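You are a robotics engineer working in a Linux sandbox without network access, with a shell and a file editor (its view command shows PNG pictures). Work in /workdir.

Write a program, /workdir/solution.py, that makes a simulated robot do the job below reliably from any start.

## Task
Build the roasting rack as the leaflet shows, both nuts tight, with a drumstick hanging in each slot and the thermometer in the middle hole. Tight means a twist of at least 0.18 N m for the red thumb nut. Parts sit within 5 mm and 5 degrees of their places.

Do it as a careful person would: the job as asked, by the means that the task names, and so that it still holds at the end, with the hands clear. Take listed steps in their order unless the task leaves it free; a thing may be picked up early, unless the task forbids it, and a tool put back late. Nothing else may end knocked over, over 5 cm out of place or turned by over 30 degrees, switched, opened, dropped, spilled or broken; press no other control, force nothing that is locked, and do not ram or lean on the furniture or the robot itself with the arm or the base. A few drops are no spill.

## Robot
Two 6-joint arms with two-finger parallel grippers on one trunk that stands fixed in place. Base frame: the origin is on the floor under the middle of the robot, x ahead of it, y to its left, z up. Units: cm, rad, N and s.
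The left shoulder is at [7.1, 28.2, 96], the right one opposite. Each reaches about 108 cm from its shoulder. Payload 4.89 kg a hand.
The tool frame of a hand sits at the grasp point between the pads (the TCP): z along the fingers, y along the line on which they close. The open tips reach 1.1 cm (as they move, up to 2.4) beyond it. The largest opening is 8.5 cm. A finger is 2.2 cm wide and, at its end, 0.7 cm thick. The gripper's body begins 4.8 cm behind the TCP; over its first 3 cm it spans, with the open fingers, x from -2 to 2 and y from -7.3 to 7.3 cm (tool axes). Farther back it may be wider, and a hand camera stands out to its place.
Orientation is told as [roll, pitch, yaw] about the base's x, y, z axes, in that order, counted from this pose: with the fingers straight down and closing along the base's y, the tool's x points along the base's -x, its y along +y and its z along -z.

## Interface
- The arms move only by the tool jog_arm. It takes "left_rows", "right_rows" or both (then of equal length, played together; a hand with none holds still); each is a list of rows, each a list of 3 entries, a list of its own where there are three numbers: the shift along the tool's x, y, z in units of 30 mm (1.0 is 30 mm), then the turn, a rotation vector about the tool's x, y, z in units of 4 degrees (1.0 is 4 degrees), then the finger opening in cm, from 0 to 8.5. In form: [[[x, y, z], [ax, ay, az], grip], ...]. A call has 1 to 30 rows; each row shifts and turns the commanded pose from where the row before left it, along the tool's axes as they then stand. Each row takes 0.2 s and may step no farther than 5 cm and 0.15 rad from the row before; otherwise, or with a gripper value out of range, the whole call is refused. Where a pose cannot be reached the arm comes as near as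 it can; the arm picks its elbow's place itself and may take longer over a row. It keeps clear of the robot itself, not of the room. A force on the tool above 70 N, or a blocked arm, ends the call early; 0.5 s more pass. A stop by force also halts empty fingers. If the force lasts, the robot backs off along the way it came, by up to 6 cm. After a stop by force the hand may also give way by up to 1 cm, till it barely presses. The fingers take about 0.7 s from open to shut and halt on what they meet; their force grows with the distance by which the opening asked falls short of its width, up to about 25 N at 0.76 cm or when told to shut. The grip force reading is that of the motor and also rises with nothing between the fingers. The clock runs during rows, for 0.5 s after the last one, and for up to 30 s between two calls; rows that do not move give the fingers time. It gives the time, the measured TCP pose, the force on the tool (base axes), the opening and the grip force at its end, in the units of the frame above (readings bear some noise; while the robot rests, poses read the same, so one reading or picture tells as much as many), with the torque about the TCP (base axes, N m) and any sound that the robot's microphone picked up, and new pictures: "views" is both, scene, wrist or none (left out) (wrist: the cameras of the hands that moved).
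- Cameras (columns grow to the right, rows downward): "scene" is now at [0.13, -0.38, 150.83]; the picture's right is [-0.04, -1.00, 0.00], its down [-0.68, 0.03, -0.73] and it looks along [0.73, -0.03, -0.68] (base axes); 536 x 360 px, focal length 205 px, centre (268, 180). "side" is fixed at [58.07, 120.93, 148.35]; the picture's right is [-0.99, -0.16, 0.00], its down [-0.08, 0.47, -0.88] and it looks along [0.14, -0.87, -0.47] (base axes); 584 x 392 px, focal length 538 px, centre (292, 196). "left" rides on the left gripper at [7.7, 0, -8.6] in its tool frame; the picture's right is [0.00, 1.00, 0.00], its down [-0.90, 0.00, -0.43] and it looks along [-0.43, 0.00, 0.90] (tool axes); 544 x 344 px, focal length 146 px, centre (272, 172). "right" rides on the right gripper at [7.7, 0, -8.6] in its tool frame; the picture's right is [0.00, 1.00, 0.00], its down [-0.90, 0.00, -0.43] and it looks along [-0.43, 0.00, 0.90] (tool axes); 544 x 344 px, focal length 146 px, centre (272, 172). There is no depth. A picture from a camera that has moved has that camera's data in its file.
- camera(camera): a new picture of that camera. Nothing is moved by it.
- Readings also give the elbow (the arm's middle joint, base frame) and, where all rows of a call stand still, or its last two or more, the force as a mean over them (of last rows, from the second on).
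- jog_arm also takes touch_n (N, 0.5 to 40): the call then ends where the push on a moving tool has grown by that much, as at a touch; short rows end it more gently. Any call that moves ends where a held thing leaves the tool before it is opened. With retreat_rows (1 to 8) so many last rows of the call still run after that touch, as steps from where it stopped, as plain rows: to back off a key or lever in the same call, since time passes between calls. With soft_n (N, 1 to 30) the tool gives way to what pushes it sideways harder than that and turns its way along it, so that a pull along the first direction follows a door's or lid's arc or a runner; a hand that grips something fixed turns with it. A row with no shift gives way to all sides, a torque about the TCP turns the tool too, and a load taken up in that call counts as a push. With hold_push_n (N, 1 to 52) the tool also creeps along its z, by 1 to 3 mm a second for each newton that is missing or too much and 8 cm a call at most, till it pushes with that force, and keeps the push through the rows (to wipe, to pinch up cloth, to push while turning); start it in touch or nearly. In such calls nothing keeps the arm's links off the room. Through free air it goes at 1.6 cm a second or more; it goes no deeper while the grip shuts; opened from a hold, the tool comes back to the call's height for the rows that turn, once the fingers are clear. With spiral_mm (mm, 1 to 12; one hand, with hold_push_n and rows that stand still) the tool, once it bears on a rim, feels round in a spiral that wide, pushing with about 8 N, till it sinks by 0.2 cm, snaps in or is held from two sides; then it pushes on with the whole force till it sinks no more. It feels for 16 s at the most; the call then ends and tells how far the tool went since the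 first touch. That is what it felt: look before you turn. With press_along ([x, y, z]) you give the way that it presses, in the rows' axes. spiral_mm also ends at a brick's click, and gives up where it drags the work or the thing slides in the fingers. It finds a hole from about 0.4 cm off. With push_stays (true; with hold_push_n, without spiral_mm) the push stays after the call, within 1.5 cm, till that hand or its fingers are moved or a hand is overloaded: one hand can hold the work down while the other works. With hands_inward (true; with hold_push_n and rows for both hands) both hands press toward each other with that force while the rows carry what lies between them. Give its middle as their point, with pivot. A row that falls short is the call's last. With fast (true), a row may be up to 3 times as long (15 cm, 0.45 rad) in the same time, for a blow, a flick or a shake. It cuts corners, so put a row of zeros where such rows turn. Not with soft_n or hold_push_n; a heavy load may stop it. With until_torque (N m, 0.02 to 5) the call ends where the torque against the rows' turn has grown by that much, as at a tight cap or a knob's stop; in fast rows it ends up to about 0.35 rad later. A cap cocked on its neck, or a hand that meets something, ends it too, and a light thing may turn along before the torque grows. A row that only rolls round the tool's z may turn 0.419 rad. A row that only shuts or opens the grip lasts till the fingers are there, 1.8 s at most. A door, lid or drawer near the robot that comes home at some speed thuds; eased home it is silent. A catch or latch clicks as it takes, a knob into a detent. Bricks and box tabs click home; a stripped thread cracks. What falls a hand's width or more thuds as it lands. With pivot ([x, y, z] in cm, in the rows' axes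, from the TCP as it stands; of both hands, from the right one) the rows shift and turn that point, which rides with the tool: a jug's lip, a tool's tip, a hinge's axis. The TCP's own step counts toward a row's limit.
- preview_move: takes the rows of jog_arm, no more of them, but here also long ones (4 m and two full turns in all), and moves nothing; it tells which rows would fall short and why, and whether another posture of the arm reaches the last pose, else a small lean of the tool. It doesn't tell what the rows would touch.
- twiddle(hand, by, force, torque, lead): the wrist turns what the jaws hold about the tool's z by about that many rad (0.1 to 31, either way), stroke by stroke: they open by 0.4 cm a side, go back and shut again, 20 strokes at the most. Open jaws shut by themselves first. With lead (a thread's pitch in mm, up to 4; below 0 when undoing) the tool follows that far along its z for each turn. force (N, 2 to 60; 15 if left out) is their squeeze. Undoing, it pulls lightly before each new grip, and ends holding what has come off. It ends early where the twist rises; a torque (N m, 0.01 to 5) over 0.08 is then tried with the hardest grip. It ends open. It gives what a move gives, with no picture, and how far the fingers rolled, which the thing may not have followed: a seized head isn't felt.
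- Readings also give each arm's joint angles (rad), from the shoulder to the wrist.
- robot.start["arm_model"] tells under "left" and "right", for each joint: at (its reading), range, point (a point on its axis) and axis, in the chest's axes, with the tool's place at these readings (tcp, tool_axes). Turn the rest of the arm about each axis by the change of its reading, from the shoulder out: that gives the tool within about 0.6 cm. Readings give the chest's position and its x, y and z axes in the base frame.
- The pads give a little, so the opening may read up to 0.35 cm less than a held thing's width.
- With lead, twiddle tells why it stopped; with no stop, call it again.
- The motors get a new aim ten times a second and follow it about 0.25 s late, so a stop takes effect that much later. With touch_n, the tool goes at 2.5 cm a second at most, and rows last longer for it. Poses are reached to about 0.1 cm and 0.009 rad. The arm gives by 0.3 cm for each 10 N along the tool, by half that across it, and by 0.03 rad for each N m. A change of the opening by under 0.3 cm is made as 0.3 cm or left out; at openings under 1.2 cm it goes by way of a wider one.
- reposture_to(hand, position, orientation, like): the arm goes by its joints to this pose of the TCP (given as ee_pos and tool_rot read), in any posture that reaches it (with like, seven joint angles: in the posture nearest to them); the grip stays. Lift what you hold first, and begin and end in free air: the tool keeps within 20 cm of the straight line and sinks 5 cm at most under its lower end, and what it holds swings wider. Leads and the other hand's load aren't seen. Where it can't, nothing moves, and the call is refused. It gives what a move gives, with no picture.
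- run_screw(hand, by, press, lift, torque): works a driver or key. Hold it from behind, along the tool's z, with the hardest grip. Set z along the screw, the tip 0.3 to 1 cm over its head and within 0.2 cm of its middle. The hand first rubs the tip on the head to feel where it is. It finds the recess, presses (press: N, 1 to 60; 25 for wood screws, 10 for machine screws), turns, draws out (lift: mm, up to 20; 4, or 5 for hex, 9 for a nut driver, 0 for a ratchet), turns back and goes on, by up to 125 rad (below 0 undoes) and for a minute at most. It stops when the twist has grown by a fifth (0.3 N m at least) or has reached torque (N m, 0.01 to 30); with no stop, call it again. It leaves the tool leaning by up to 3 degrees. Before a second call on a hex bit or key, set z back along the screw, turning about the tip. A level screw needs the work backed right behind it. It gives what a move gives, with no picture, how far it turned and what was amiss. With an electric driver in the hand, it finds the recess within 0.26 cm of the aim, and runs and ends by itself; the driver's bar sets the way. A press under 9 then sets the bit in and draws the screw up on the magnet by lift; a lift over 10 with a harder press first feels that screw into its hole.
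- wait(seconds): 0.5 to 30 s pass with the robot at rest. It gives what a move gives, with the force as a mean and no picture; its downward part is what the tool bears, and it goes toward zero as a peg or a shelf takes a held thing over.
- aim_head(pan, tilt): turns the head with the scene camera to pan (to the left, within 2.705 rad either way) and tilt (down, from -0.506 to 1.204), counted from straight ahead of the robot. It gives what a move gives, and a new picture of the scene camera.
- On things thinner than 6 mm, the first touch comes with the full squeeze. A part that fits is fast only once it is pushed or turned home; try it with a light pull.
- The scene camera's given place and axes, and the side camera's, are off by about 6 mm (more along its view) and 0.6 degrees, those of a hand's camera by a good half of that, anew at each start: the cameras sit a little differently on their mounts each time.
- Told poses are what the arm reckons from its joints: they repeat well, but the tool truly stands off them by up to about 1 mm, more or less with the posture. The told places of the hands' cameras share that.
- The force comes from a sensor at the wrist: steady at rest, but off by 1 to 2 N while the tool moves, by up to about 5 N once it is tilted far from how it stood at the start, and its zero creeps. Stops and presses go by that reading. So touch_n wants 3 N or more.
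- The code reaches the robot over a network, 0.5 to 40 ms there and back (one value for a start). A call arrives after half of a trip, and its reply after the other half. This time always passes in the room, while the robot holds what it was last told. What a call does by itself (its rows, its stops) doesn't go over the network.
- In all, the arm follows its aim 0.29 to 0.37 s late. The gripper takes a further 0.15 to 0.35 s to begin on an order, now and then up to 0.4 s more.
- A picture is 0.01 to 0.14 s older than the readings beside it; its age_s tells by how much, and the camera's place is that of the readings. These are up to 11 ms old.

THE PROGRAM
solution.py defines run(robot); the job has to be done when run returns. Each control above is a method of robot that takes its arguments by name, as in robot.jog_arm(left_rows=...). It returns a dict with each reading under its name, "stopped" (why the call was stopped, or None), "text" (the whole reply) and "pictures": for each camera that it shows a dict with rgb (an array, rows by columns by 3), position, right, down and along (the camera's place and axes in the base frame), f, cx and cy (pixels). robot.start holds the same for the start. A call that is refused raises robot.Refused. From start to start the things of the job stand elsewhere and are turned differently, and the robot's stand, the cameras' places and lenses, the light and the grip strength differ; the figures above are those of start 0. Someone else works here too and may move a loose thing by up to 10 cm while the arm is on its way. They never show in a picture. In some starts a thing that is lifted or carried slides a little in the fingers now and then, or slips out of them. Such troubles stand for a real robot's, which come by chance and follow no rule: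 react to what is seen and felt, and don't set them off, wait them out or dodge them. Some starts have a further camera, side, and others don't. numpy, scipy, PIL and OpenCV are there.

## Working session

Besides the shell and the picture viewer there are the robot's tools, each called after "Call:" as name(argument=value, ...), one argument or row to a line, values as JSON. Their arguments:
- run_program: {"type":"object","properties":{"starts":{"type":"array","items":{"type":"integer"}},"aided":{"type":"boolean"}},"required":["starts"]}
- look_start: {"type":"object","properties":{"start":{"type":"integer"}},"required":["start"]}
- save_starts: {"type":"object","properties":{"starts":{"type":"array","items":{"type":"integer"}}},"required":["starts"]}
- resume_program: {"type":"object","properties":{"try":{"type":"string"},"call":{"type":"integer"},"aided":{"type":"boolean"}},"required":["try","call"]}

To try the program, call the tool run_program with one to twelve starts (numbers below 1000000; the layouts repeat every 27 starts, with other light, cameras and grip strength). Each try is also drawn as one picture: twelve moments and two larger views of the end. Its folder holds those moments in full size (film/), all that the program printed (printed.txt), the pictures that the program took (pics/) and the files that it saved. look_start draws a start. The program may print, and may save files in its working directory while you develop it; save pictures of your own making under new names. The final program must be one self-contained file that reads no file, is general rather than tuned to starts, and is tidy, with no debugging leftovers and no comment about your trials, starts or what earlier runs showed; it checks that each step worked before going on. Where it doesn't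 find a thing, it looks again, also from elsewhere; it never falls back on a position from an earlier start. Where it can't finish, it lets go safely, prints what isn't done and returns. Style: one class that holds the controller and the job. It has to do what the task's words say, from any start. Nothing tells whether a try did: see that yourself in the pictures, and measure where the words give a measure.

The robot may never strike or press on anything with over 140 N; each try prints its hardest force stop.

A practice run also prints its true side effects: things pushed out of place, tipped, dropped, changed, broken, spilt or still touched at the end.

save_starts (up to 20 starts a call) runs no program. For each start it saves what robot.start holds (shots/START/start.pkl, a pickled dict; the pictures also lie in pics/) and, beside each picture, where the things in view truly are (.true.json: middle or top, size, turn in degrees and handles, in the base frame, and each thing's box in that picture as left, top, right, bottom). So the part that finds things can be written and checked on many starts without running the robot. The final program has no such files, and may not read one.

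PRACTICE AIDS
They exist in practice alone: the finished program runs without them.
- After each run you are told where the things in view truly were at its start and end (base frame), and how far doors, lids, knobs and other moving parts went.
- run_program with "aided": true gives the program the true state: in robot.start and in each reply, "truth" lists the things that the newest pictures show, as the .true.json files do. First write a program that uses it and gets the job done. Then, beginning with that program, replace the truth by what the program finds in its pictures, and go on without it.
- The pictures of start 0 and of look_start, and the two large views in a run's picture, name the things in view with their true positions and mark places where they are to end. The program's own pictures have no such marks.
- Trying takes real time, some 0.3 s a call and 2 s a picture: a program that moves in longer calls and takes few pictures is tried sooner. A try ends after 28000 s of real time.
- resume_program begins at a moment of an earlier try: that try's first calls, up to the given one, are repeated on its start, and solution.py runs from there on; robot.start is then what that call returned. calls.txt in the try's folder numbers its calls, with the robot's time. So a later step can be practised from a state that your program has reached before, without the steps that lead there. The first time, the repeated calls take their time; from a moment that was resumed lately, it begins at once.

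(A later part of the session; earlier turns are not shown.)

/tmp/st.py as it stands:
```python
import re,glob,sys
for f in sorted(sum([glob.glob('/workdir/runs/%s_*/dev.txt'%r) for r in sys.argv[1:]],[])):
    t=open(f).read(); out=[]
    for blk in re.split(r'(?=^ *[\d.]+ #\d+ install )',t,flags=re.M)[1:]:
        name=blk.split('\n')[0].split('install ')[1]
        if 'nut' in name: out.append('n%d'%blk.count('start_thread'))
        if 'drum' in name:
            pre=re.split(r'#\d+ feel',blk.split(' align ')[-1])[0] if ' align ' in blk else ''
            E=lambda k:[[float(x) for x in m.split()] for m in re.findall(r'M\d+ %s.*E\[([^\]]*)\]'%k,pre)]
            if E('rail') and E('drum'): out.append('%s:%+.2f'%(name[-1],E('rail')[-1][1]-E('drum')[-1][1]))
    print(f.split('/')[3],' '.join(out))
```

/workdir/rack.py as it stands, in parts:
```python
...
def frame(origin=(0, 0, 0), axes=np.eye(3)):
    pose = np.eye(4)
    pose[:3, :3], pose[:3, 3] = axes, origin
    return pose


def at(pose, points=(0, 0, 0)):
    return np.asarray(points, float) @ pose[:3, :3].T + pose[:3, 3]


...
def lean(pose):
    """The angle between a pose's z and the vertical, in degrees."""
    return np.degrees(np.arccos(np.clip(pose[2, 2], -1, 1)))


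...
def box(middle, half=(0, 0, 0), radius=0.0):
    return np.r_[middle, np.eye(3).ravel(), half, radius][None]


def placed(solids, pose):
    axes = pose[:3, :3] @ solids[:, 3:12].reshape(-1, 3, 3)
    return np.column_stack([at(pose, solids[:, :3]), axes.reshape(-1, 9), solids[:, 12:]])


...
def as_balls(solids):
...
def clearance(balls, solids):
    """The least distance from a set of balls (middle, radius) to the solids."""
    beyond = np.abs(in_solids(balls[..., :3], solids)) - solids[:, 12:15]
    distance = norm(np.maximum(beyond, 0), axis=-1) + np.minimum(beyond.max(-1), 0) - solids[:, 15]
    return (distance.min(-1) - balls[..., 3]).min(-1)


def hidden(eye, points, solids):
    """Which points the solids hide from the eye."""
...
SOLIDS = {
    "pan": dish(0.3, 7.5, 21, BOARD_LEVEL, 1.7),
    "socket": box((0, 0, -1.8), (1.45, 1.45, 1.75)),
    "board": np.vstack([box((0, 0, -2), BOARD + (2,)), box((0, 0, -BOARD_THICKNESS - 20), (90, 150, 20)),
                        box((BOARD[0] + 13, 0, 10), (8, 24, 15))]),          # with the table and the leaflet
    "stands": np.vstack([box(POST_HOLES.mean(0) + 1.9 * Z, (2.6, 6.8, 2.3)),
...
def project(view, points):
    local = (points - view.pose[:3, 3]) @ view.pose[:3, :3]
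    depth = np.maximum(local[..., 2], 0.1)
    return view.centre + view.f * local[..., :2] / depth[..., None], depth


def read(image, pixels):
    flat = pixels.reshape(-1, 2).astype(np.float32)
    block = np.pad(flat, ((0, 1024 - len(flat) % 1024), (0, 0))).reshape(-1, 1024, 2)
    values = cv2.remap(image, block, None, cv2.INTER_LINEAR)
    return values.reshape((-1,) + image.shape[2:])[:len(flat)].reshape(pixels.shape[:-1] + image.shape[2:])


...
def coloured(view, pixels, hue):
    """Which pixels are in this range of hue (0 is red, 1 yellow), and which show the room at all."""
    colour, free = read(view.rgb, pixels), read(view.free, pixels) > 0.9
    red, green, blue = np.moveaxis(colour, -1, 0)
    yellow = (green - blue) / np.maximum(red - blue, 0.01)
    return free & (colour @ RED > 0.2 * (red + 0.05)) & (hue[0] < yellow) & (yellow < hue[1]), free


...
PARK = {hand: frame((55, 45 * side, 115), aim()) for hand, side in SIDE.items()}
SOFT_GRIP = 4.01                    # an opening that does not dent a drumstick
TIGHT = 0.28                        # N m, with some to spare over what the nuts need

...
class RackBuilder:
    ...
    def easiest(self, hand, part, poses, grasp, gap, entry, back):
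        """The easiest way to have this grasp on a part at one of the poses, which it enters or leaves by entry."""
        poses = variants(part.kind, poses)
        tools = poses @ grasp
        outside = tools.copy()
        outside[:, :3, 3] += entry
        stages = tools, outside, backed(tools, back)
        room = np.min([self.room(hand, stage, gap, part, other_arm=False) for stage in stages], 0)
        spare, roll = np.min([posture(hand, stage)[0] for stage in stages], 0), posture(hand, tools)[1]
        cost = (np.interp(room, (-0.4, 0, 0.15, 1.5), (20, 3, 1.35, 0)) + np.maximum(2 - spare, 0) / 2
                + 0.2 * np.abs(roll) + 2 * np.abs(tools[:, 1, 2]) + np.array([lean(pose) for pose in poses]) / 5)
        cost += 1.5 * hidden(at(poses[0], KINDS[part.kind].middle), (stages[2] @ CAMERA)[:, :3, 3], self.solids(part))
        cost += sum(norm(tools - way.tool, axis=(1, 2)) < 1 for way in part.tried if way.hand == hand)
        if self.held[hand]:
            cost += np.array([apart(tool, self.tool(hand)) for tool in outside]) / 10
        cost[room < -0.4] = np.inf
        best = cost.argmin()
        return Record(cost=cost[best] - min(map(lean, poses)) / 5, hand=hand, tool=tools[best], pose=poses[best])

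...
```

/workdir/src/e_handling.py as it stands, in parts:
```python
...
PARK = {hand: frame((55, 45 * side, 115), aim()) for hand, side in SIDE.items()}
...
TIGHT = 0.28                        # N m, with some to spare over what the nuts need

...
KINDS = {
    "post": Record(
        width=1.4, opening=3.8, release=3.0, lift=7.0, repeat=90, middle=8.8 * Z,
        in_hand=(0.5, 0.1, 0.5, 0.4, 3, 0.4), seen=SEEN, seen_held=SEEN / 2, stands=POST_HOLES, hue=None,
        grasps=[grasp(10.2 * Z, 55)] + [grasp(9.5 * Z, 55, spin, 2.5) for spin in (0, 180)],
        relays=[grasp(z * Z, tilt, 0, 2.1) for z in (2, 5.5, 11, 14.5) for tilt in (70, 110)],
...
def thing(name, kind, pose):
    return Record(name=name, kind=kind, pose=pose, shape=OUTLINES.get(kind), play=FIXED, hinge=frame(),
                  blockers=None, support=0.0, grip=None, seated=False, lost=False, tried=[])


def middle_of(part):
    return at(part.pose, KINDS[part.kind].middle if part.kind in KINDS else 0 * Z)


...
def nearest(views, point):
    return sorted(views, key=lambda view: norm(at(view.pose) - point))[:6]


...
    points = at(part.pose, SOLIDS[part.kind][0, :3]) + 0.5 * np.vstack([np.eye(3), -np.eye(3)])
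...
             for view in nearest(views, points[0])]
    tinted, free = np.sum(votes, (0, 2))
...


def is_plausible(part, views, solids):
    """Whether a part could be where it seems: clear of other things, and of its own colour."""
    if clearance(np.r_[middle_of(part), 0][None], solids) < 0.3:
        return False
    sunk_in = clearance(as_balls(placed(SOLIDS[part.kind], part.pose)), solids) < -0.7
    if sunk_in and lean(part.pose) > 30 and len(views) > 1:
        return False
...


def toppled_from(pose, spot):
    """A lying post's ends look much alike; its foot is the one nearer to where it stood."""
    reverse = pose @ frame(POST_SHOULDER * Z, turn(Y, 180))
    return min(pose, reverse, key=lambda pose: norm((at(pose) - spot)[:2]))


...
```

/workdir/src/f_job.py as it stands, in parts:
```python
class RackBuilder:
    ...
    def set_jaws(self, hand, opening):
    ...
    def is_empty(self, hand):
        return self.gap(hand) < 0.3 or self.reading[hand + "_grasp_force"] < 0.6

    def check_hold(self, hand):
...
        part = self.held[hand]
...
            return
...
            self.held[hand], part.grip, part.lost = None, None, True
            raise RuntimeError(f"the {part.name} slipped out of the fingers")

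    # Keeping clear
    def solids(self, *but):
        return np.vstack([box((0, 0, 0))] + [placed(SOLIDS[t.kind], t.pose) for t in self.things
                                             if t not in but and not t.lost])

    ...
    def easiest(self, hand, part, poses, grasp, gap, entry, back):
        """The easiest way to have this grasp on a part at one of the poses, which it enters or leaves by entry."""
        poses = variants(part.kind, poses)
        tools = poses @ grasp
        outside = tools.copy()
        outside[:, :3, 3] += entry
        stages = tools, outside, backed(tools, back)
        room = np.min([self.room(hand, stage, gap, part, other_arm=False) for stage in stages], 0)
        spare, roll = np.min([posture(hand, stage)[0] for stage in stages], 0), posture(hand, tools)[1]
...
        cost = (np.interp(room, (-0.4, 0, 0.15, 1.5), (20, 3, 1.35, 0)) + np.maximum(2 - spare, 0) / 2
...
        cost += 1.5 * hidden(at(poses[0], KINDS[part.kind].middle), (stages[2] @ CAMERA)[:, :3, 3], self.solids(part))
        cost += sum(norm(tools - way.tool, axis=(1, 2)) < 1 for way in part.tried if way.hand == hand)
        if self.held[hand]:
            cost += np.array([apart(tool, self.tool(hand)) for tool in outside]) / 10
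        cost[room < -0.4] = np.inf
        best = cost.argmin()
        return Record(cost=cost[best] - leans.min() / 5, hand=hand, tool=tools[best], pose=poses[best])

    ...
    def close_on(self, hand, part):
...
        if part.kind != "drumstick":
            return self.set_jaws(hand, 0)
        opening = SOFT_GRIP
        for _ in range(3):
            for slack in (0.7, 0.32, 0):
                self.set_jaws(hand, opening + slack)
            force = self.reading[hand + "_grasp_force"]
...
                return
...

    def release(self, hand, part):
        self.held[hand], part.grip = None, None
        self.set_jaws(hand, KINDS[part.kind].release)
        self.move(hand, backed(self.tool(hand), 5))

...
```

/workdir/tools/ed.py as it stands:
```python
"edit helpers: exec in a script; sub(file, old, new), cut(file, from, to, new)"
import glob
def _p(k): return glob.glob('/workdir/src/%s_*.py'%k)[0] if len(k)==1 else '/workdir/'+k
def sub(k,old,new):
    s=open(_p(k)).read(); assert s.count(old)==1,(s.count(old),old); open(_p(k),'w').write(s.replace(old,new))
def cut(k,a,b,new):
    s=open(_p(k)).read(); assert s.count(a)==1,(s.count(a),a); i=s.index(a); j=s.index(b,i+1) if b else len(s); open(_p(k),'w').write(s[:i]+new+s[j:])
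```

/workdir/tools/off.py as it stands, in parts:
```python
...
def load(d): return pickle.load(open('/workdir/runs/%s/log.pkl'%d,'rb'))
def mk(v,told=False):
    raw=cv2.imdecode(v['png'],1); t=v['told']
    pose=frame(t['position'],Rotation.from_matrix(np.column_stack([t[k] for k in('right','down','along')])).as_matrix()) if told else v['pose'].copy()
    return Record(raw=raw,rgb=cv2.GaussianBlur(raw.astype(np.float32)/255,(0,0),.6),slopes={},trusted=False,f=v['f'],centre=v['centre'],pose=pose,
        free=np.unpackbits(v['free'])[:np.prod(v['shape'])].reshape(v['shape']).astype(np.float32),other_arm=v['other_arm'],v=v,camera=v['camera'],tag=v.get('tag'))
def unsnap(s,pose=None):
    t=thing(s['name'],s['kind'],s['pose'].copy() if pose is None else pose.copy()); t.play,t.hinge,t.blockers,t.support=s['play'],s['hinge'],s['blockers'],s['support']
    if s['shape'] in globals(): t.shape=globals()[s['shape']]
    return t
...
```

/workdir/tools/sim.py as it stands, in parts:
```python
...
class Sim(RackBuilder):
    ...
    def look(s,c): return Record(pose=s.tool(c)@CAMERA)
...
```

```bash
cd /workdir && python - <<'E'
exec(open('tools/ed.py').read())
cut('f','''        """Shuts the jaws: fully on a rigid''','''    def release(''','''        """Shuts the jaws: fully on a rigid part, and just firmly enough on a drumstick, by a short last stroke."""
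        if part.kind != "drumstick":
            return self.set_jaws(hand, 0)
        opening = SOFT_GRIP
        for _ in range(3):
            for slack in (0.7, 0.32, 0):
                self.set_jaws(hand, opening + slack)
            force = self.reading[hand + "_grasp_force"]
            if 2.6 < force < 7 or (force < 7 and opening == LEAST_GRIP):
                return
            opening = max(opening + np.clip((force - 4.4) / 35, -0.06, 0.06), LEAST_GRIP)

''')
sub('e','''SOFT_GRIP = 4.01                    # an opening that does not dent a drumstick
''','''SOFT_GRIP, LEAST_GRIP = 4.03, 3.94  # the openings between which a drumstick is held without harm
ASKEW = 0.2                         # the slope of the jaws that meets a lying drumstick at its widest
''')
sub('f','''        cost = (np.interp(room, (-0.4, 0, 0.15, 1.5), (20, 3, 1.35, 0)) + np.maximum(2 - spare, 0) / 2
                + 0.2 * np.abs(roll) + 2 * np.abs(tools[:, 1, 2]) + np.array([lean(pose) for pose in poses]) / 5)
''','''        leans, slope = np.array([lean(pose) for pose in poses]), np.abs(tools[:, 1, 2])
        cost = (np.interp(room, (-0.4, 0, 0.15, 1.5), (20, 3, 1.35, 0)) + np.maximum(2 - spare, 0) / 2
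                + 0.2 * np.abs(roll) + 2 * slope + leans / 5)
        if part.kind == "drumstick":
            cost += 10 * np.maximum(ASKEW - slope, 0) * (leans > 60)
''')
sub('f','return Record(cost=cost[best] - min(map(lean, poses)) / 5, hand','return Record(cost=cost[best] - leans.min() / 5, hand')
sub('f','''        part = self.held[hand]
        if part and self.is_empty(hand):
            self.held[hand], part.grip, part.lost = None, None, True
            raise RuntimeError(f"the {part.name} slipped out of the fingers")
''','''        """Raises if the held part is gone; the soft grip on a drumstick may read as none, so a look decides."""
        part = self.held[hand]
        if not part or not self.is_empty(hand):
            return
        if part.kind != "drumstick" or not has_colour(part, [self.look(hand)], self.solids(part), 0.8):
            self.held[hand], part.grip, part.lost = None, None, True
            raise RuntimeError(f"the {part.name} slipped out of the fingers")
''')
cut('e','''def is_plausible(''','''def toppled_from''','''def has_colour(part, views, solids, share):
    """Whether at least this share of what shows round the middle of a part's body is of its colour."""
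    points = at(part.pose, SOLIDS[part.kind][0, :3]) + 0.5 * np.vstack([np.eye(3), -np.eye(3)])
    votes = [coloured(view, project(view, points)[0], KINDS[part.kind].hue) & ~hidden(at(view.pose), points, solids)
             for view in nearest(views, points[0])]
    tinted, free = np.sum(votes, (0, 2))
    return tinted > share * free


def is_plausible(part, views, solids):
    """Whether a part could be where it seems: clear of other things, and of its own colour."""
    if clearance(np.r_[middle_of(part), 0][None], solids) < 0.3:
        return False
    sunk_in = clearance(as_balls(placed(SOLIDS[part.kind], part.pose)), solids) < -0.7
    if sunk_in and lean(part.pose) > 30 and len(views) > 1:
        return False
    return not KINDS[part.kind].hue or has_colour(part, views, solids, 0.4)


''')
E
cat > /tmp/hc.py <<'E'
exec(open('/workdir/tools/off.py').read())
import collections
for f in sorted(glob.glob('/workdir/runs/03[348]*/log.pkl')):
    d=f.split('/')[-2]
    try: L=load(d)
    except Exception as e: print(d,'unreadable'); continue
    out=[]; grip=None
    for m,e in enumerate(L['log']):
        if len(e['after'])==2 and e['after'][0]['kind']=='drumstick':
            p=unsnap(e['after'][0]); V=mk(L['views'][e['views'][0]]); grip=inv(V.v['tool'])@p.pose
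            out.append(sum(has_colour(p,[V],p.blockers,s) for s in (.1,.3,.4,.6,.8,.9)))
    emp=[]
    for v in L['views'][3:22]:
        if v['tool'] is not None and grip is not None:
            p.pose=v['tool']@grip; emp.append(sum(has_colour(p,[mk(v)],box((0,0,0))[None].reshape(1,-1),s) for s in (.1,.3,.4,.6,.8,.9)))
    print(d,'held',sorted(collections.Counter(map(int,out)).items()),'empty',sorted(collections.Counter(map(int,emp)).items()))
E
python /tmp/hc.py; cat tools/simall.sh; cat tools/sim.py
```

```text
038_start145 held [] empty []
#!/bin/bash
cd /workdir; export OMP_NUM_THREADS=1 OPENBLAS_NUM_THREADS=1
(python tools/sim.py 0 2 4 6 8 10 12 14 16 18 20 22 24 26 $1 > /tmp/s0.txt 2>&1 & python tools/sim.py 1 3 5 7 9 11 13 15 17 19 21 23 25 $1 > /tmp/s1.txt 2>&1; wait)
cat /tmp/s0.txt /tmp/s1.txt | sort -n | sed 's/  */ /g; s/\[ /[/g; s/ \]/]/g; s/the drumstick in //; s/ball \[[^]]*\]//; s/row [0-9/]*//' | cut -c1-190
"sim.py layouts..: kinematic stand-in for the robot, to test the planner"
exec(open('/workdir/tools/off.py').read())
import json,traceback
def layout(n):
    T=[]
    for f in glob.glob('/workdir/shots/%d/pics/*.true.json'%n):
        for u in json.load(open(f))['things']:
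            if not any(u['name']==w['name'] and norm(np.subtract(u['centre'],w['centre']))<1 for w in T): T.append(u)
    return T
class Sim(RackBuilder):
    def __init__(s,n,verbose=0,noise=0):
        r={'time':0}
        for h in SIDE: r.update({h+'_ee_pos':at(PARK[h]),h+'_tool_rot':[0,0,0],h+'_finger_gap':8.5,h+'_grasp_force':0,h+'_wrist_force':[0,0,0],h+'_torque':[0,0,0]})
        super().__init__(Record(start=r,Refused=KeyError)); s.n=n; s.v=verbose; s.out=[]; s.target=None; s.low=(9,''); s.step=''; s.rng=np.random.default_rng(n+noise); s.noise=noise
    def take_stock(s):
        T=layout(s.n); c=[u['centre'] for u in T if 'rail' in u['name']][0]; x,y=round(c[0]-.1)-12.5,c[1]
        s.pan=thing('pan','pan',frame((x-.27,y,79))); s.board=thing('board','board',frame((x-1.5,y,75.4))); s.things+=[s.board,thing('stands','stands',s.board.pose),s.pan]
        s.things+=[thing(h+' socket','socket',s.pan.pose@frame(d*POST_SPAN*Y)) for h,d in SIDE.items()]
        for t in s.things[2:]: t.seated=True
        s.things+=[thing('tray','tray',frame((x+2.5,y+d*33.4,75.4))) for d in(1,-1)]
        s.things+=[thing('post %d'%k,'post',s.board.pose@frame(p)) for k,p in enumerate(POST_HOLES)]+[thing('rail','rail',s.board.pose@frame(RAIL_REST)),thing('thermometer','thermometer',s.board.pose@frame(PROBE_REST))]
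        s.things+=[thing('drumstick %d'%k,'drumstick',frame((x+2.5,y+d,77.9),turn(Y,90))) for k,d in enumerate((40,33.4,26.8,-26.8,-33.4,-40))]
        N=[u for u in T if 'nut' in u['name']]; assert len(N)==2,N
        for k,u in enumerate(N): s.things.append(thing('nut %d'%k,'nut',frame(u['centre'],turn(Z,(u['yaw']%180+90) if u['tilt']>45 else 0)@turn(Y,90*(u['tilt']>45)))@frame(-.8*Z)))
        if s.noise:
            for t in s.things: t.pose=shifted(t.pose,s.rng.normal(0,.08,3)*(1,1,.5))
    def say(s,*a):
        s.out.append(' '.join(map(str,a)))
        if s.v: print(s.out[-1])
    def call(s,control,**a):
        r=s.reading; r['stopped']=None
        if control=='twiddle': r['fingers rolled']=37
        for h in SIDE:
            if h+'_rows' in a:
                P=[s.tool(h)]
                for sh,tu,g in a[h+'_rows']: P.append(P[-1]@frame(np.multiply(sh,3),Rotation.from_rotvec(np.radians(tu)*4).as_matrix()))
                P=np.array(P); r['time']+=.2*len(P)+.3
                gap=max(g,KINDS[s.target.kind].width) if s.target and (s.held[h] or clearance(np.r_[at(P[-1]),0][None],placed(SOLIDS[s.target.kind],s.target.pose))<2.5) else g
                sp,ro,_=posture(h,P)
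                if sp.min()<0 or abs(ro).max()>3.1: s.say('   UNREACHABLE',s.step,h,at(P[-1]),'%.1f %.1f'%(sp.min(),abs(ro).max()))
                else:
                    room=s.room(h,P,gap,s.target,other_arm=False).min()
                    if room>-9 and room<s.low[0]: s.low=(room,s.step+' '+'/'.join(f.name for f in traceback.extract_stack()[-5:-2])+' '+h+' '+s.who(h,P,gap))
                r[h+'_ee_pos']=at(P[-1]); r[h+'_tool_rot']=Rotation.from_matrix(P[-1][:3,:3]@DOWNWARD).as_euler('xyz'); r[h+'_finger_gap']=gap; r[h+'_grasp_force']=5*(g<gap)
        for h,p in s.held.items():
            if p: p.pose=s.tool(h)@p.grip
        return 'torque asked' if control=='twiddle' else None
    def who(s,h,P,gap):
        B=np.concatenate([carried(hand_balls(gap),P),posture(h,P)[2]],1); T=[t for t in s.things if t is not s.target]
        c=[clearance(B,placed(SOLIDS[t.kind],t.pose)) for t in T]; k=int(np.argmin([x.min() for x in c])); i=c[k].argmin()
        b=clearance(B[i][:,None],placed(SOLIDS[T[k].kind],T[k].pose)).argmin(); n=len(hand_balls(gap))
        return '%s ball %s row %d/%d'%(T[k].name,hand_balls(gap)[b] if b<n else 'arm%d'%(b-n),i,len(P))
    def look(s,c): return Record(pose=s.tool(c)@CAMERA)
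    def measure(s,*a,**k): return True
    def track_rack(s,*a): pass
    def observe(s,*a): return True
    def make_up_slide(s,*a): return False
    def feel(s,h,goal,force,step=.3):
        way=at(goal)-at(s.tool(h)); s.jog(h,between(s.tool(h),shifted(goal,-unit(way)*{10:.3,6:.3,4:.3,3:.1,5:.2*bool(s.held[h])}[force]),1,.05)); return True
    def start_thread(s,h,goal):
        s.move(h,goal); f=min(ROLL_LIMIT-.3-posture(h,s.tool(h)[None])[1][0],3.5); n=s.held[h]
        s.jog(h,[n.pose@frame(axes=turn(Z,-np.degrees(r)))@inv(n.grip) for r in np.arange(0,f,.14)]); return True
    def take(s,h,part,g):
        s.target=part; T=part.pose@g; s.say('  take',h,part.name,middle_of(part),'along',T[:3,2],'spare %.1f roll %.1f'%tuple(x[0] for x in posture(h,T[None])[:2]),'room %.2f'%s.room(h,T[None],KINDS[part.kind].opening,part,other_arm=False)[0])
        return super().take(h,part,g)
    def put_down(s,h,rest): s.say('  put down',at(rest)); super().put_down(h,rest)
    def align(s,h,seat):
        T=super().align(h,seat); s.say('  put ',h,'along',T[:3,2],'spare %.1f roll %.1f'%tuple(x[0] for x in posture(h,T[None])[:2]),'room %.2f'%s.room(h,T[None],KINDS[seat.kind].release,s.target,other_arm=False)[0],'watcher',np.round(at(s.tool(OTHER[h])@CAMERA)-(seat.points()[0] if len(seat.points()) else 0))); return T
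    def install(s,seat):
        s.step=seat.name; s.say(seat.name); s.place(s.fetch(seat),seat)
is_plausible=lambda *a:True
def simulate(n,v=0,noise=0):
    s=Sim(n,v,noise); t=time.time(); s.take_stock(); bad=''
    try:
        for seat in s.seats(): s.install(seat)
        s.stand_clear()
    except RuntimeError as e: bad='FAIL %s: %s %s'%(s.step,e,[f.name for f in traceback.extract_tb(e.__traceback__)][2:]); s.exc=e
    print(n,at(s.pan.pose)[:2],'%.0fs cpu %.0f'%(s.reading['time'],time.time()-t),'low %.2f %s'%s.low,'relays',sum('put down' in l for l in s.out),[l for l in s.out if 'UNR' in l][:1] or '',bad,flush=True); return s
if __name__=='__main__':
    for n in [a for a in sys.argv[1:] if a.isdigit()]: simulate(int(n),'-v' in sys.argv,'-n' in sys.argv)
```

```bash
cd /workdir && ls -la runs/*/log.pkl | awk '{print $5,$9}' | tail -30; ls -la dev; cat > /tmp/hc.py <<'E'
exec(open('/workdir/tools/off.py').read())
import collections
L=load('038_start145'); p=thing('d','drumstick',frame()); grip=inv(KINDS['drumstick'].grasps[0])
for name,test in (('held',lambda t:t>851),('empty',lambda t:t<800)):
    out=[]
    for v in L['views']:
        if v['camera']=='right' and test(v['time']):
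            p.pose=v['tool']@grip; out.append(int(sum(has_colour(p,[mk(v)],np.vstack([box((0,0,0))]),s) for s in (.1,.3,.4,.6,.8,.9))))
    print(name,out)
E
python /tmp/hc.py; sed -i "s/'along',T\[:3,2\],'spare %.1f roll %.1f'%tuple(x\[0\] for x in posture(h,T\[None\])\[:2\]),'room %.2f'%s.room(h,T\[None\],KINDS\[part.kind\].opening/'slope %.0f'%np.degrees(T[2,1]),&/; s/'relays',sum('put down' in l for l in s.out),/&'slopes',[l.split('slope ')[1].split()[0] for l in s.out if 'take' in l and 'drumstick' in l],/" tools/sim.py; (bash tools/simall.sh > /tmp/simall.txt 2>&1 &) ; sleep 420; cat /tmp/s0.txt /tmp/s1.txt | sed 's/  */ /g; s/ball \[[^]]*\]//' | cut -c1-200
```

```text
13597059 runs/027_start26/log.pkl
13557646 runs/027_start3/log.pkl
14480403 runs/027_start5/log.pkl
36770659 runs/028_start14/log.pkl
35369807 runs/028_start26/log.pkl
36077744 runs/028_start3/log.pkl
19127351 runs/028_start5/log.pkl
37915393 runs/029_start106/log.pkl
38814001 runs/029_start113/log.pkl
34484932 runs/029_start114/log.pkl
22701935 runs/029_start117/log.pkl
24157715 runs/029_start128/log.pkl
7968286 runs/029_start5/log.pkl
37779820 runs/029_start8/log.pkl
39072991 runs/030_start114/log.pkl
19700051 runs/030_start128/log.pkl
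40425645 runs/030_start130/log.pkl
39732046 runs/030_start131/log.pkl
37112711 runs/032_start128/log.pkl
16059365 runs/032_start132/log.pkl
10480227 runs/032_start133/log.pkl
7847194 runs/035_start136/log.pkl
9725321 runs/035_start145/log.pkl
508 runs/036_start145/log.pkl
508 runs/037_start145/log.pkl
31658142 runs/038_start145/log.pkl
7117533 runs/039_start113/log.pkl
10290905 runs/039_start115/log.pkl
10404753 runs/039_start117/log.pkl
11663487 runs/039_start145/log.pkl
total 16
drwxr-xr-x  2 agent agent 4096 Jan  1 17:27 .
drwxr-xr-x 11 agent agent 4096 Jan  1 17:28 ..
-rw-r--r--  1 agent agent 1035 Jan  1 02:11 collect.py
-rw-r--r--  1 agent agent  664 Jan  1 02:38 prec.py
held [6, 6, 6, 6, 6, 6, 6, 6, 6, 6, 6, 6, 6, 6]
empty [3, 0, 0, 0, 0, 0, 0, 6, 0, 6, 0, 6, 0, 0, 0, 0, 0, 0, 0, 0, 0, 0, 0, 0, 0, 0, 0, 0, 2, 1, 3, 3, 0, 0]
0 [84.23 1. ] 433s cpu 51 low 0.14 the drumstick in slot 2 take/close_on/set_jaws right tray  row 0/2 relays 0 slopes ['6', '-12', '12', '-6', '12', '-12'] 
2 [84.23 1. ] 432s cpu 49 low 0.14 the drumstick in slot 2 take/close_on/set_jaws right tray  row 0/2 relays 0 slopes ['6', '-12', '12', '-6', '12', '-12'] 
4 [84.23 11. ] 430s cpu 47 low 0.09 the drumstick in slot 5 take/close_on/set_jaws left tray  row 0/2 relays 0 slopes ['6', '-12', '12', '6', '12', '-12'] 
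6 [84.23 11. ] 464s cpu 119 low 0.09 the drumstick in slot 5 take/close_on/set_jaws left tray  row 0/2 relays 1 slopes ['6', '-12', '12', '6', '12', '-12'] 
8 [89.23 -4. ] 434s cpu 45 low 0.19 the drumstick in slot 6 take/close_on/set_jaws left tray  row 0/2 relays 0 slopes ['-6', '-12', '12', '-6', '12', '-12'] 
10 [84.23 -4. ] 424s cpu 49 low 0.09 the drumstick in slot 5 take/close_on/set_jaws left tray  row 0/2 relays 0 slopes ['6', '-12', '12', '-6', '12', '-12'] 
12 [84.23 6. ] 426s cpu 49 low 0.09 the drumstick in slot 5 take/close_on/set_jaws left tray  row 0/2 relays 0 slopes ['6', '-12', '12', '6', '12', '-12'] 
1 [89.23 1. ] 436s cpu 47 low 0.19 the drumstick in slot 2 take/close_on/set_jaws right tray  row 1/2 relays 0 slopes ['-6', '-12', '12', '6', '12', '-12'] 
3 [84.23 6. ] 438s cpu 51 low 0.09 the drumstick in slot 5 take/close_on/set_jaws left tray  row 0/2 relays 0 slopes ['6', '-12', '12', '6', '12', '-12'] 
5 [89.23 -4. ] 453s cpu 103 low 0.18 the left nut put_down/put_down/feel right board  row 3/4 relays 1 slopes ['-6', '-12', '12', '-6', '12', '-12'] 
7 [84.23 -4. ] 426s cpu 50 low 0.09 the drumstick in slot 5 take/close_on/set_jaws left tray  row 0/2 relays 0 slopes ['6', '-12', '12', '-6', '12', '-12'] 
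9 [84.23 6. ] 460s cpu 121 low 0.09 the drumstick in slot 5 take/close_on/set_jaws left tray  row 0/2 relays 1 slopes ['6', '-12', '12', '6', '12', '-12'] 
```

```bash
cd /workdir; cat src/a_geometry.py; cat tools/stress.py; cat tools/build.py; cat /tmp/simall.txt | cut -c1-60 | tail -30
```

```text
"""Builds the roasting rack: posts, rail, nuts, drumsticks and thermometer.

Parts are found by fitting their outlines to the hand cameras' pictures. One hand carries
a part while the other watches, so that the part and its seat are measured together.
"""
import contextlib
import itertools
from types import SimpleNamespace as Record

import cv2
import numpy as np
from numpy.linalg import inv, norm
from scipy.sparse.csgraph import dijkstra
from scipy.spatial.transform import Rotation

X, Y, Z = np.eye(3)
DOWNWARD = np.diag([-1.0, 1.0, -1.0])
GREY = np.array([0.33, 0.34, 0.33])
RED = np.array([1.0, -0.5, -0.5])


def unit(vector):
    return vector / np.maximum(norm(vector, axis=-1, keepdims=True), 1e-9)


def turn(axis, degrees):
    return Rotation.from_rotvec(np.radians(degrees) * unit(np.asarray(axis, float))).as_matrix()


def frame(origin=(0, 0, 0), axes=np.eye(3)):
    pose = np.eye(4)
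    pose[:3, :3], pose[:3, 3] = axes, origin
    return pose


def at(pose, points=(0, 0, 0)):
    return np.asarray(points, float) @ pose[:3, :3].T + pose[:3, 3]


def shifted(pose, shift):
    return frame(pose[:3, 3] + shift, pose[:3, :3])


def twist(vector):
    return frame(vector[:3], Rotation.from_rotvec(vector[3:]).as_matrix())


def grid(*spans):
    """All points of a grid; each span is (from, to, step) or one value."""
    lines = [np.arange(s[0], s[1] + 1e-6, s[2]) if np.ndim(s) else [float(s)] for s in spans]
    return np.stack(np.meshgrid(*lines, indexing="ij"), -1).reshape(-1, len(spans))


def aim(tilt=0.0, heading=0.0, spin=0.0):
    """Tool axes: fingers down, spun about the vertical, then tilted toward the heading."""
    return turn(Z, heading) @ turn(Y, -tilt) @ turn(Z, spin) @ DOWNWARD


def swing(start, end):
    """The shortest turn from one pose to another, as a rotation vector in the first one's axes."""
    return Rotation.from_matrix(start[:3, :3].T @ end[:3, :3]).as_rotvec()


def between(start, end, step, angle, windings=0):
    """Poses on the straight way from start to end, with whole extra turns about the tool's z."""
    shift, rotation = at(end) - at(start), swing(start, end)
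    whole = norm(rotation + 2 * np.pi * windings * Z) + abs(windings) * norm(rotation[:2])
    count = int(np.ceil(max(norm(shift) / step, whole / angle, 1)))
    share = np.arange(1, count + 1)[:, None] / count
    poses = np.tile(np.eye(4), (count, 1, 1))
    poses[:, :3, 3] = at(start) + share * shift
    turns = Rotation.from_rotvec(share * rotation) * Rotation.from_rotvec(share * 2 * np.pi * windings * Z)
    poses[:, :3, :3] = start[:3, :3] @ turns.as_matrix()
    return poses


def lean(pose):
    """The angle between a pose's z and the vertical, in degrees."""
    return np.degrees(np.arccos(np.clip(pose[2, 2], -1, 1)))


def levelled(pose):
    return frame(at(pose), turn(Z, np.degrees(np.arctan2(-pose[0, 1], pose[1, 1]))))


# Solids are rounded boxes, one to a row: middle, axes, half sizes, radius.

def box(middle, half=(0, 0, 0), radius=0.0):
    return np.r_[middle, np.eye(3).ravel(), half, radius][None]


def placed(solids, pose):
    axes = pose[:3, :3] @ solids[:, 3:12].reshape(-1, 3, 3)
    return np.column_stack([at(pose, solids[:, :3]), axes.reshape(-1, 9), solids[:, 12:]])


def as_solids(balls):
    return np.column_stack([balls[:, :3], np.tile(box((0, 0, 0))[0, 3:15], (len(balls), 1)), balls[:, 3]])


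def as_balls(solids):
    balls = []
    for solid in solids:
        inner = max(solid[12:15].min(), 0.5)
        lines = [np.linspace(-h, h, int(np.ceil(2 * h / 1.3)) + 1) for h in np.maximum(solid[12:15] - inner, 0)]
        points = np.array(list(itertools.product(*lines))) @ solid[3:12].reshape(3, 3).T + solid[:3]
        balls.append(np.column_stack([points, np.full(len(points), solid[15] + inner * solid[12:15].all())]))
    return np.vstack(balls)


def in_solids(points, solids):
    axes = solids[:, 3:12].reshape(-1, 3, 3)
    local = (points @ axes.transpose(1, 0, 2).reshape(3, -1)).reshape(points.shape[:-1] + (-1, 3))
    return local - np.einsum("mi,mij->mj", solids[:, :3], axes)


def clearance(balls, solids):
    """The least distance from a set of balls (middle, radius) to the solids."""
    beyond = np.abs(in_solids(balls[..., :3], solids)) - solids[:, 12:15]
    distance = norm(np.maximum(beyond, 0), axis=-1) + np.minimum(beyond.max(-1), 0) - solids[:, 15]
    return (distance.min(-1) - balls[..., 3]).min(-1)


def hidden(eye, points, solids):
    """Which points the solids hide from the eye."""
    start = in_solids(eye, solids)
    way = in_solids(points + 0.45 * unit(eye - points), solids) - start + 1e-9
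    half = solids[:, 12:15] + 0.85 * solids[:, 15:]
    first, second = (-half - start) / way, (half - start) / way
    enter, leave = np.minimum(first, second).max(-1), np.maximum(first, second).min(-1)
    return ((enter < leave) & (enter < 1) & (enter > 0)).any(-1)


# The robot's build.

SIDE = {"left": 1, "right": -1}
OTHER = {"left": "right", "right": "left"}
UPPER_ARM, FOREARM, WRIST_OFFSET, WRIST_LINK, HAND_LENGTH = 42.5, 39.2, 13.4, 10.0, 24.2
ROLL_LIMIT = 2.94
CAMERA = frame((7.7, 0, -8.6), turn(Y, -25.5) @ turn(Z, 90))


def finger_reach(gap):
    """How far the finger tips stand beyond the TCP."""
    return 2.4 - 1.3 * (gap / 8.5) ** 2.5


def hand_balls(gap):
    inner, tip = gap / 2, finger_reach(gap)
    finger = [(x, inner + 0.35, tip - back, 0.36) for x in (-0.75, 0, 0.75) for back in (0.36, 1.1, 1.9, 2.7, 3.4)]
    finger += [(0, inner + 0.8, tip - back, 0.5) for back in (1.4, 2.3, 3.2)]
    finger += [(0, inner + 2.5, tip - 5.0, 0.9), (0, 4.3 + 0.5 * inner, tip - 6.8, 0.9),
               (0, 5.4 + 0.2 * inner, -7.0, 1.0), (0, 4.0, -8.2, 1.3), (0, 1.5, -6.9, 2.0)]
    finger += [(x, y, z, 0.9) for x in (-1.05, 1.05)
               for y, z in ((inner + 0.9, tip - 4.4), (0.6 * inner + 1.1, tip - 6.2))]
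    body = [(0, 0, -z, 4.3) for z in (12, 15, 18, 21, 24, 27)]
    body += [(-4.6, 0, -9.5, 2.3), (8.2, 0, -9.7, 2.1), (5.3, 0, -11.3, 1.2)]
    return np.vstack([finger, np.multiply(finger, (1, -1, 1, 1)), body])


def posture(hand, poses):
    """For each pose of the tool: the reach to spare, the wrist's roll and balls round the arm."""
    base = np.array([6.0, 42.0 * SIDE[hand], 96.0])
    along = poses[:, :3, 2]
    wrist = poses[:, :3, 3] - HAND_LENGTH * along - base
    bearing = np.arctan2(wrist[:, 1], wrist[:, 0]) + SIDE[hand] * np.arcsin(
        WRIST_OFFSET / np.maximum(norm(wrist[:, :2], axis=1), WRIST_OFFSET))
    ahead = np.stack([np.cos(bearing), np.sin(bearing), 0 * bearing], 1)
    left = np.cross(Z, ahead)
    link = unit(np.cross(along, left))
    hub = wrist - WRIST_LINK * link
    end = hub - left * np.sum(hub * left, 1, keepdims=True)
    span = norm(end, axis=1)
    bend = np.arccos(np.clip((span ** 2 + UPPER_ARM ** 2 - FOREARM ** 2) / (2 * span * UPPER_ARM), -1, 1))
    rise = (np.arctan2(end[:, 2], np.sum(end * ahead, 1)) + bend)[:, None]
    elbow = UPPER_ARM * (np.cos(rise) * ahead + np.sin(rise) * Z)
    inward = -SIDE[hand] * left
    chain = [(wrist, 5.0), ((wrist + hub) / 2, 5.0), (hub, 5.5), ((hub + end) / 2, 5.5), (end, 7.2),
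             (end - 3 * inward, 5.5), (elbow, 7.0), (elbow + 13.8 * inward, 7.0)]
    chain += [(end + k * (elbow - end) / 6, 5.0) for k in range(1, 6)]
    balls = np.stack([np.column_stack([base + p, np.full(len(p), r)]) for p, r in chain], 1)
    spare = np.where(np.abs(np.sum(along * left, 1)) < 0.93, UPPER_ARM + FOREARM - span, -1)
    roll = np.arctan2(np.sum(link * poses[:, :3, 1], 1), -np.sum(link * poses[:, :3, 0], 1))
    return spare, roll, balls


def carried(balls, poses):
    middles = balls[:, :3] @ poses[:, :3, :3].transpose(0, 2, 1) + poses[:, None, :3, 3]
    return np.concatenate([middles, np.broadcast_to(balls[:, 3:], middles.shape[:2] + (1,))], -1)


def sighting(target, axes, distance, right=0.0, up=8.0):
    """The pose of the tool whose camera sees the target from this far, so many degrees off centre."""
    seen = unit(np.array([np.tan(np.radians(right)), -np.tan(np.radians(up)), 1]))
    return frame(target - axes @ at(CAMERA, distance * seen), axes)
# ---- stress: the wrapper drops parts at random moments of the carry ----
import os
RNG=np.random.default_rng(int.from_bytes(os.urandom(4),'little'))
CHANCE=dict(post=.5,rail=.25,nut=.3,drumstick=.45,thermometer=.7)
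DEV.fuse=None; DEV.done=set()
_close=RackBuilder.close_on
def close(s,h,p):
    _close(s,h,p); DEV.fuse=None
    if DEV.seat not in DEV.done and RNG.random()<CHANCE[p.kind]:
        DEV.done.add(DEV.seat); DEV.fuse=int(RNG.integers(3,8) if RNG.random()<.3 else RNG.integers(8,{'post':60,'thermometer':40}.get(p.kind,32)))
RackBuilder.close_on=close
_call=RackBuilder.call
def call(s,control,**a):
    h=next((h for h in SIDE if s.held[h] and h+'_rows' in a),None)
    if h and DEV.fuse is not None and 'hold_push_n' not in a:
        rows=a[h+'_rows']
        if DEV.fuse<len(rows):
            if DEV.fuse: _call(s,control,**dict(a,**{h+'_rows':rows[:DEV.fuse]}))
            DEV.fuse=None; p=s.held[h]; say('DROP',p.name,middle_of(p)); z=[[0,0,0],[0,0,0]]
            for g in (KINDS[p.kind].width+.5,rows[0][2]):
                _call(s,'jog_arm',**{h+'_rows':[z+[g]]}); _call(s,'wait',seconds=2.)
            return 'dropped'
        DEV.fuse-=len(rows)
    return _call(s,control,**a)
RackBuilder.call=call
_rel=RackBuilder.release
def rel(s,*a): DEV.fuse=None; return _rel(s,*a)
RackBuilder.release=rel
_inst2=RackBuilder.install
def inst2(s,seat):
    DEV.seat=seat.name; DEV.bad=0
    try: _inst2(s,seat)
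    except (RuntimeError,LookupError) as e:
        print('GAVE UP',seat.name,e)
        if seat.kind in('post','rail'): raise
        s.empty_hands()
        for p in s.parts(seat.kind):
            if p.lost: s.things=[t for t in s.things if t is not p]
RackBuilder.install=inst2
"build.py [dev|final] [extra dev file]: concatenates src into solution.py"
import glob,sys
src=''.join(open(f).read() for f in sorted(glob.glob('/workdir/src/[a-z]_*.py')))
open('/workdir/rack.py','w').write(src)
mode=sys.argv[1] if len(sys.argv)>1 else 'dev'
if mode=='dev':
    src+='\n\n'+open('/workdir/tools/devtail.py').read()
    for f in sys.argv[2:]: src+='\n\n'+open(f).read()
open('/workdir/solution.py','w').write(src)
print(mode,len(src.splitlines()),'lines')
0 [84.23 1.] 433s cpu 51 low 0.14 slot 2 take/close_on/set_j
1 [89.23 1.] 436s cpu 47 low 0.19 slot 2 take/close_on/set_j
2 [84.23 1.] 432s cpu 49 low 0.14 slot 2 take/close_on/set_j
3 [84.23 6.] 438s cpu 51 low 0.09 slot 5 take/close_on/set_j
4 [84.23 11.] 430s cpu 47 low 0.09 slot 5 take/close_on/set_
5 [89.23 -4.] 453s cpu 103 low 0.18 the left nut put_down/pu
6 [84.23 11.] 464s cpu 119 low 0.09 slot 5 take/close_on/set
7 [84.23 -4.] 426s cpu 50 low 0.09 slot 5 take/close_on/set_
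8 [89.23 -4.] 434s cpu 45 low 0.19 slot 6 take/close_on/set_
9 [84.23 6.] 460s cpu 121 low 0.09 slot 5 take/close_on/set_
10 [84.23 -4.] 424s cpu 49 low 0.09 slot 5 take/close_on/set
11 [84.23 -4.] 425s cpu 49 low 0.09 slot 5 take/close_on/set
12 [84.23 6.] 426s cpu 49 low 0.09 slot 5 take/close_on/set_
13 [84.23 1.] 433s cpu 51 low 0.14 slot 2 take/close_on/set_
14 [89.23 6.] 428s cpu 45 low 0.19 slot 6 take/close_on/set_
15 [84.23 6.] 436s cpu 51 low 0.09 slot 5 take/close_on/set_
16 [89.23 -4.] 447s cpu 109 low 0.11 the left nut put_down/p
17 [84.23 6.] 433s cpu 50 low 0.09 slot 5 take/close_on/set_
18 [84.23 1.] 458s cpu 126 low 0.04 the left nut put_down/pu
19 [89.23 6.] 442s cpu 47 low 0.19 slot 6 take/close_on/set_
20 [84.23 -4.] 447s cpu 125 low 0.09 slot 5 take/close_on/se
21 [89.23 6.] 430s cpu 48 low 0.19 slot 6 take/close_on/set_
22 [84.23 11.] 458s cpu 117 low 0.04 the left nut put_down/p
23 [84.23 1.] 431s cpu 50 low 0.14 slot 2 take/close_on/set_
24 [84.23 1.] 434s cpu 46 low 0.14 slot 1 take/close_on/set_
25 [89.23 -4.] 428s cpu 45 low 0.19 slot 6 take/close_on/set
26 [89.23 11.] 434s cpu 39 low 0.18 slot 2 hang/release/set_
```

```bash
cd /workdir && grep -c "FAIL\|UNREACH" /tmp/simall.txt; python tools/build.py final && awk 'length>120{print FILENAME": "FNR": "length}' src/*.py; python - <<'E'
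import ast,re,collections
s=open('/workdir/solution.py').read(); t=ast.parse(s)
names=[]
for n in ast.walk(t):
    if isinstance(n,ast.FunctionDef): names.append(n.name)
for n in t.body:
    if isinstance(n,ast.Assign):
        for x in ast.walk(n.targets[0]):
            if isinstance(x,ast.Name): names.append(x.id)
print('unused',[n for n in names if len(re.findall(r'\b%s\b'%n,s))<2])
for f in ast.walk(t):
    if isinstance(f,ast.FunctionDef):
        used={x.id for x in ast.walk(f) if isinstance(x,ast.Name) and isinstance(x.ctx,ast.Load)}
        args=[a.arg for a in f.args.args+f.args.kwonlyargs]; st={x.id for x in ast.walk(f) if isinstance(x,ast.Name) and isinstance(x.ctx,ast.Store)}
        un=[a for a in args+sorted(st) if a not in used and a not in('_','self')]
        if un: print(f.name,un)
E
python -m pyflakes solution.py 2>&1 | head; grep -n "Stopped\|Not quite\|Trouble" runs/0[23]*/printed.txt | grep -v "^runs/032" | sed 's/.*printed.txt:[0-9]*://; s/[0-9]//g' | sort | uniq -c | sort -rn | head -30 | cut -c1-170
```

```text
0
final 1627 lines
unused ['__init__']
socket_outline ['eye']
board_outline ['eye']
python3.13: No module named pyflakes
     30 Trouble with the left nut: no nut can be taken to its place.
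     21 Trouble with the drumstick in slot : the drumstick  or its place does not show.
     10 Trouble with the left nut: the nut  did not catch its thread.
     10 Trouble with the drumstick in slot : the right arm has no clear way.
      7 Trouble with the right nut: no nut could be taken.
      7 Trouble with the drumstick in slot : no drumstick could be taken.
      7 Stopped, as the left nut failed again and again. Not done: the left nut, the drumstick in slot , the drumstick in slot , the drumstick in slot , the drumstick in 
      5 Trouble with the rail: no rail can be taken to its place.
      5 Trouble with the post in the right socket: no post can be taken to its place.
      5 Trouble with the left nut: the left arm has no clear way.
      3 Trouble with the right nut: the nut  did not catch its thread.
      3 Trouble with the left nut: the nut  slipped out of the fingers.
      2 Trouble with the right nut: the nut  slipped out of the fingers.
      2 Trouble with the post in the right socket: the post  or its place does not show.
      2 Trouble with the drumstick in slot : the drumstick  slipped out of the fingers.
      2 Trouble with the drumstick in slot : the drumstick  does not sit in its place.
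      2 Trouble with the drumstick in slot : the drumstick  did not go into its slot.
      1 Trouble with the right nut: the nut  or its place does not show.
      1 Trouble with the right nut: the nut  is not tight.
      1 Trouble with the drumstick in slot : the drumstick  does not sit right.
      1 Stopped, as the right nut failed again and again. Not done: the right nut, the left nut, the drumstick in slot , the drumstick in slot , the drumstick in slot , t
      1 Stopped, as the rail failed again and again. Not done: the rail, the right nut, the left nut, the drumstick in slot , the drumstick in slot , the drumstick in slo
      1 Stopped, as the post in the right socket failed again and again. Not done: the post in the right socket, the post in the left socket, the rail, the right nut, the
      1 Stopped, as the nut  was not found again. Not done: the right nut, the left nut, the drumstick in slot , the drumstick in slot , the drumstick in slot , the drums
      1 Stopped, as the nut  jams before it is down. Not done: the right nut, the left nut, the drumstick in slot , the drumstick in slot , the drumstick in slot , the dr
      1 Stopped, as the drumstick in slot  failed again and again. Not done: the drumstick in slot , the thermometer.
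      1 Stopped, as the drumstick  was not found again. Not done: the drumstick in slot , the drumstick in slot , the thermometer.
      1 Stopped, as the drumstick  was not found again. Not done: the drumstick in slot , the drumstick in slot , the drumstick in slot , the thermometer.
      1 Stopped, as the drumstick  was not found again. Not done: the drumstick in slot , the drumstick in slot , the drumstick in slot , the drumstick in slot , the ther
      1 Stopped, as the drumstick  was not found again. Not done: the drumstick in slot , the drumstick in slot , the drumstick in slot , the drumstick in slot , the drum
```

```bash
cd /workdir && mkdir -p backup && rm -rf backup/src_040 && cp -r src backup/src_040 && cp /tmp/st.py tools/st.py && python tools/build.py dev
```

```text
dev 1768 lines
```

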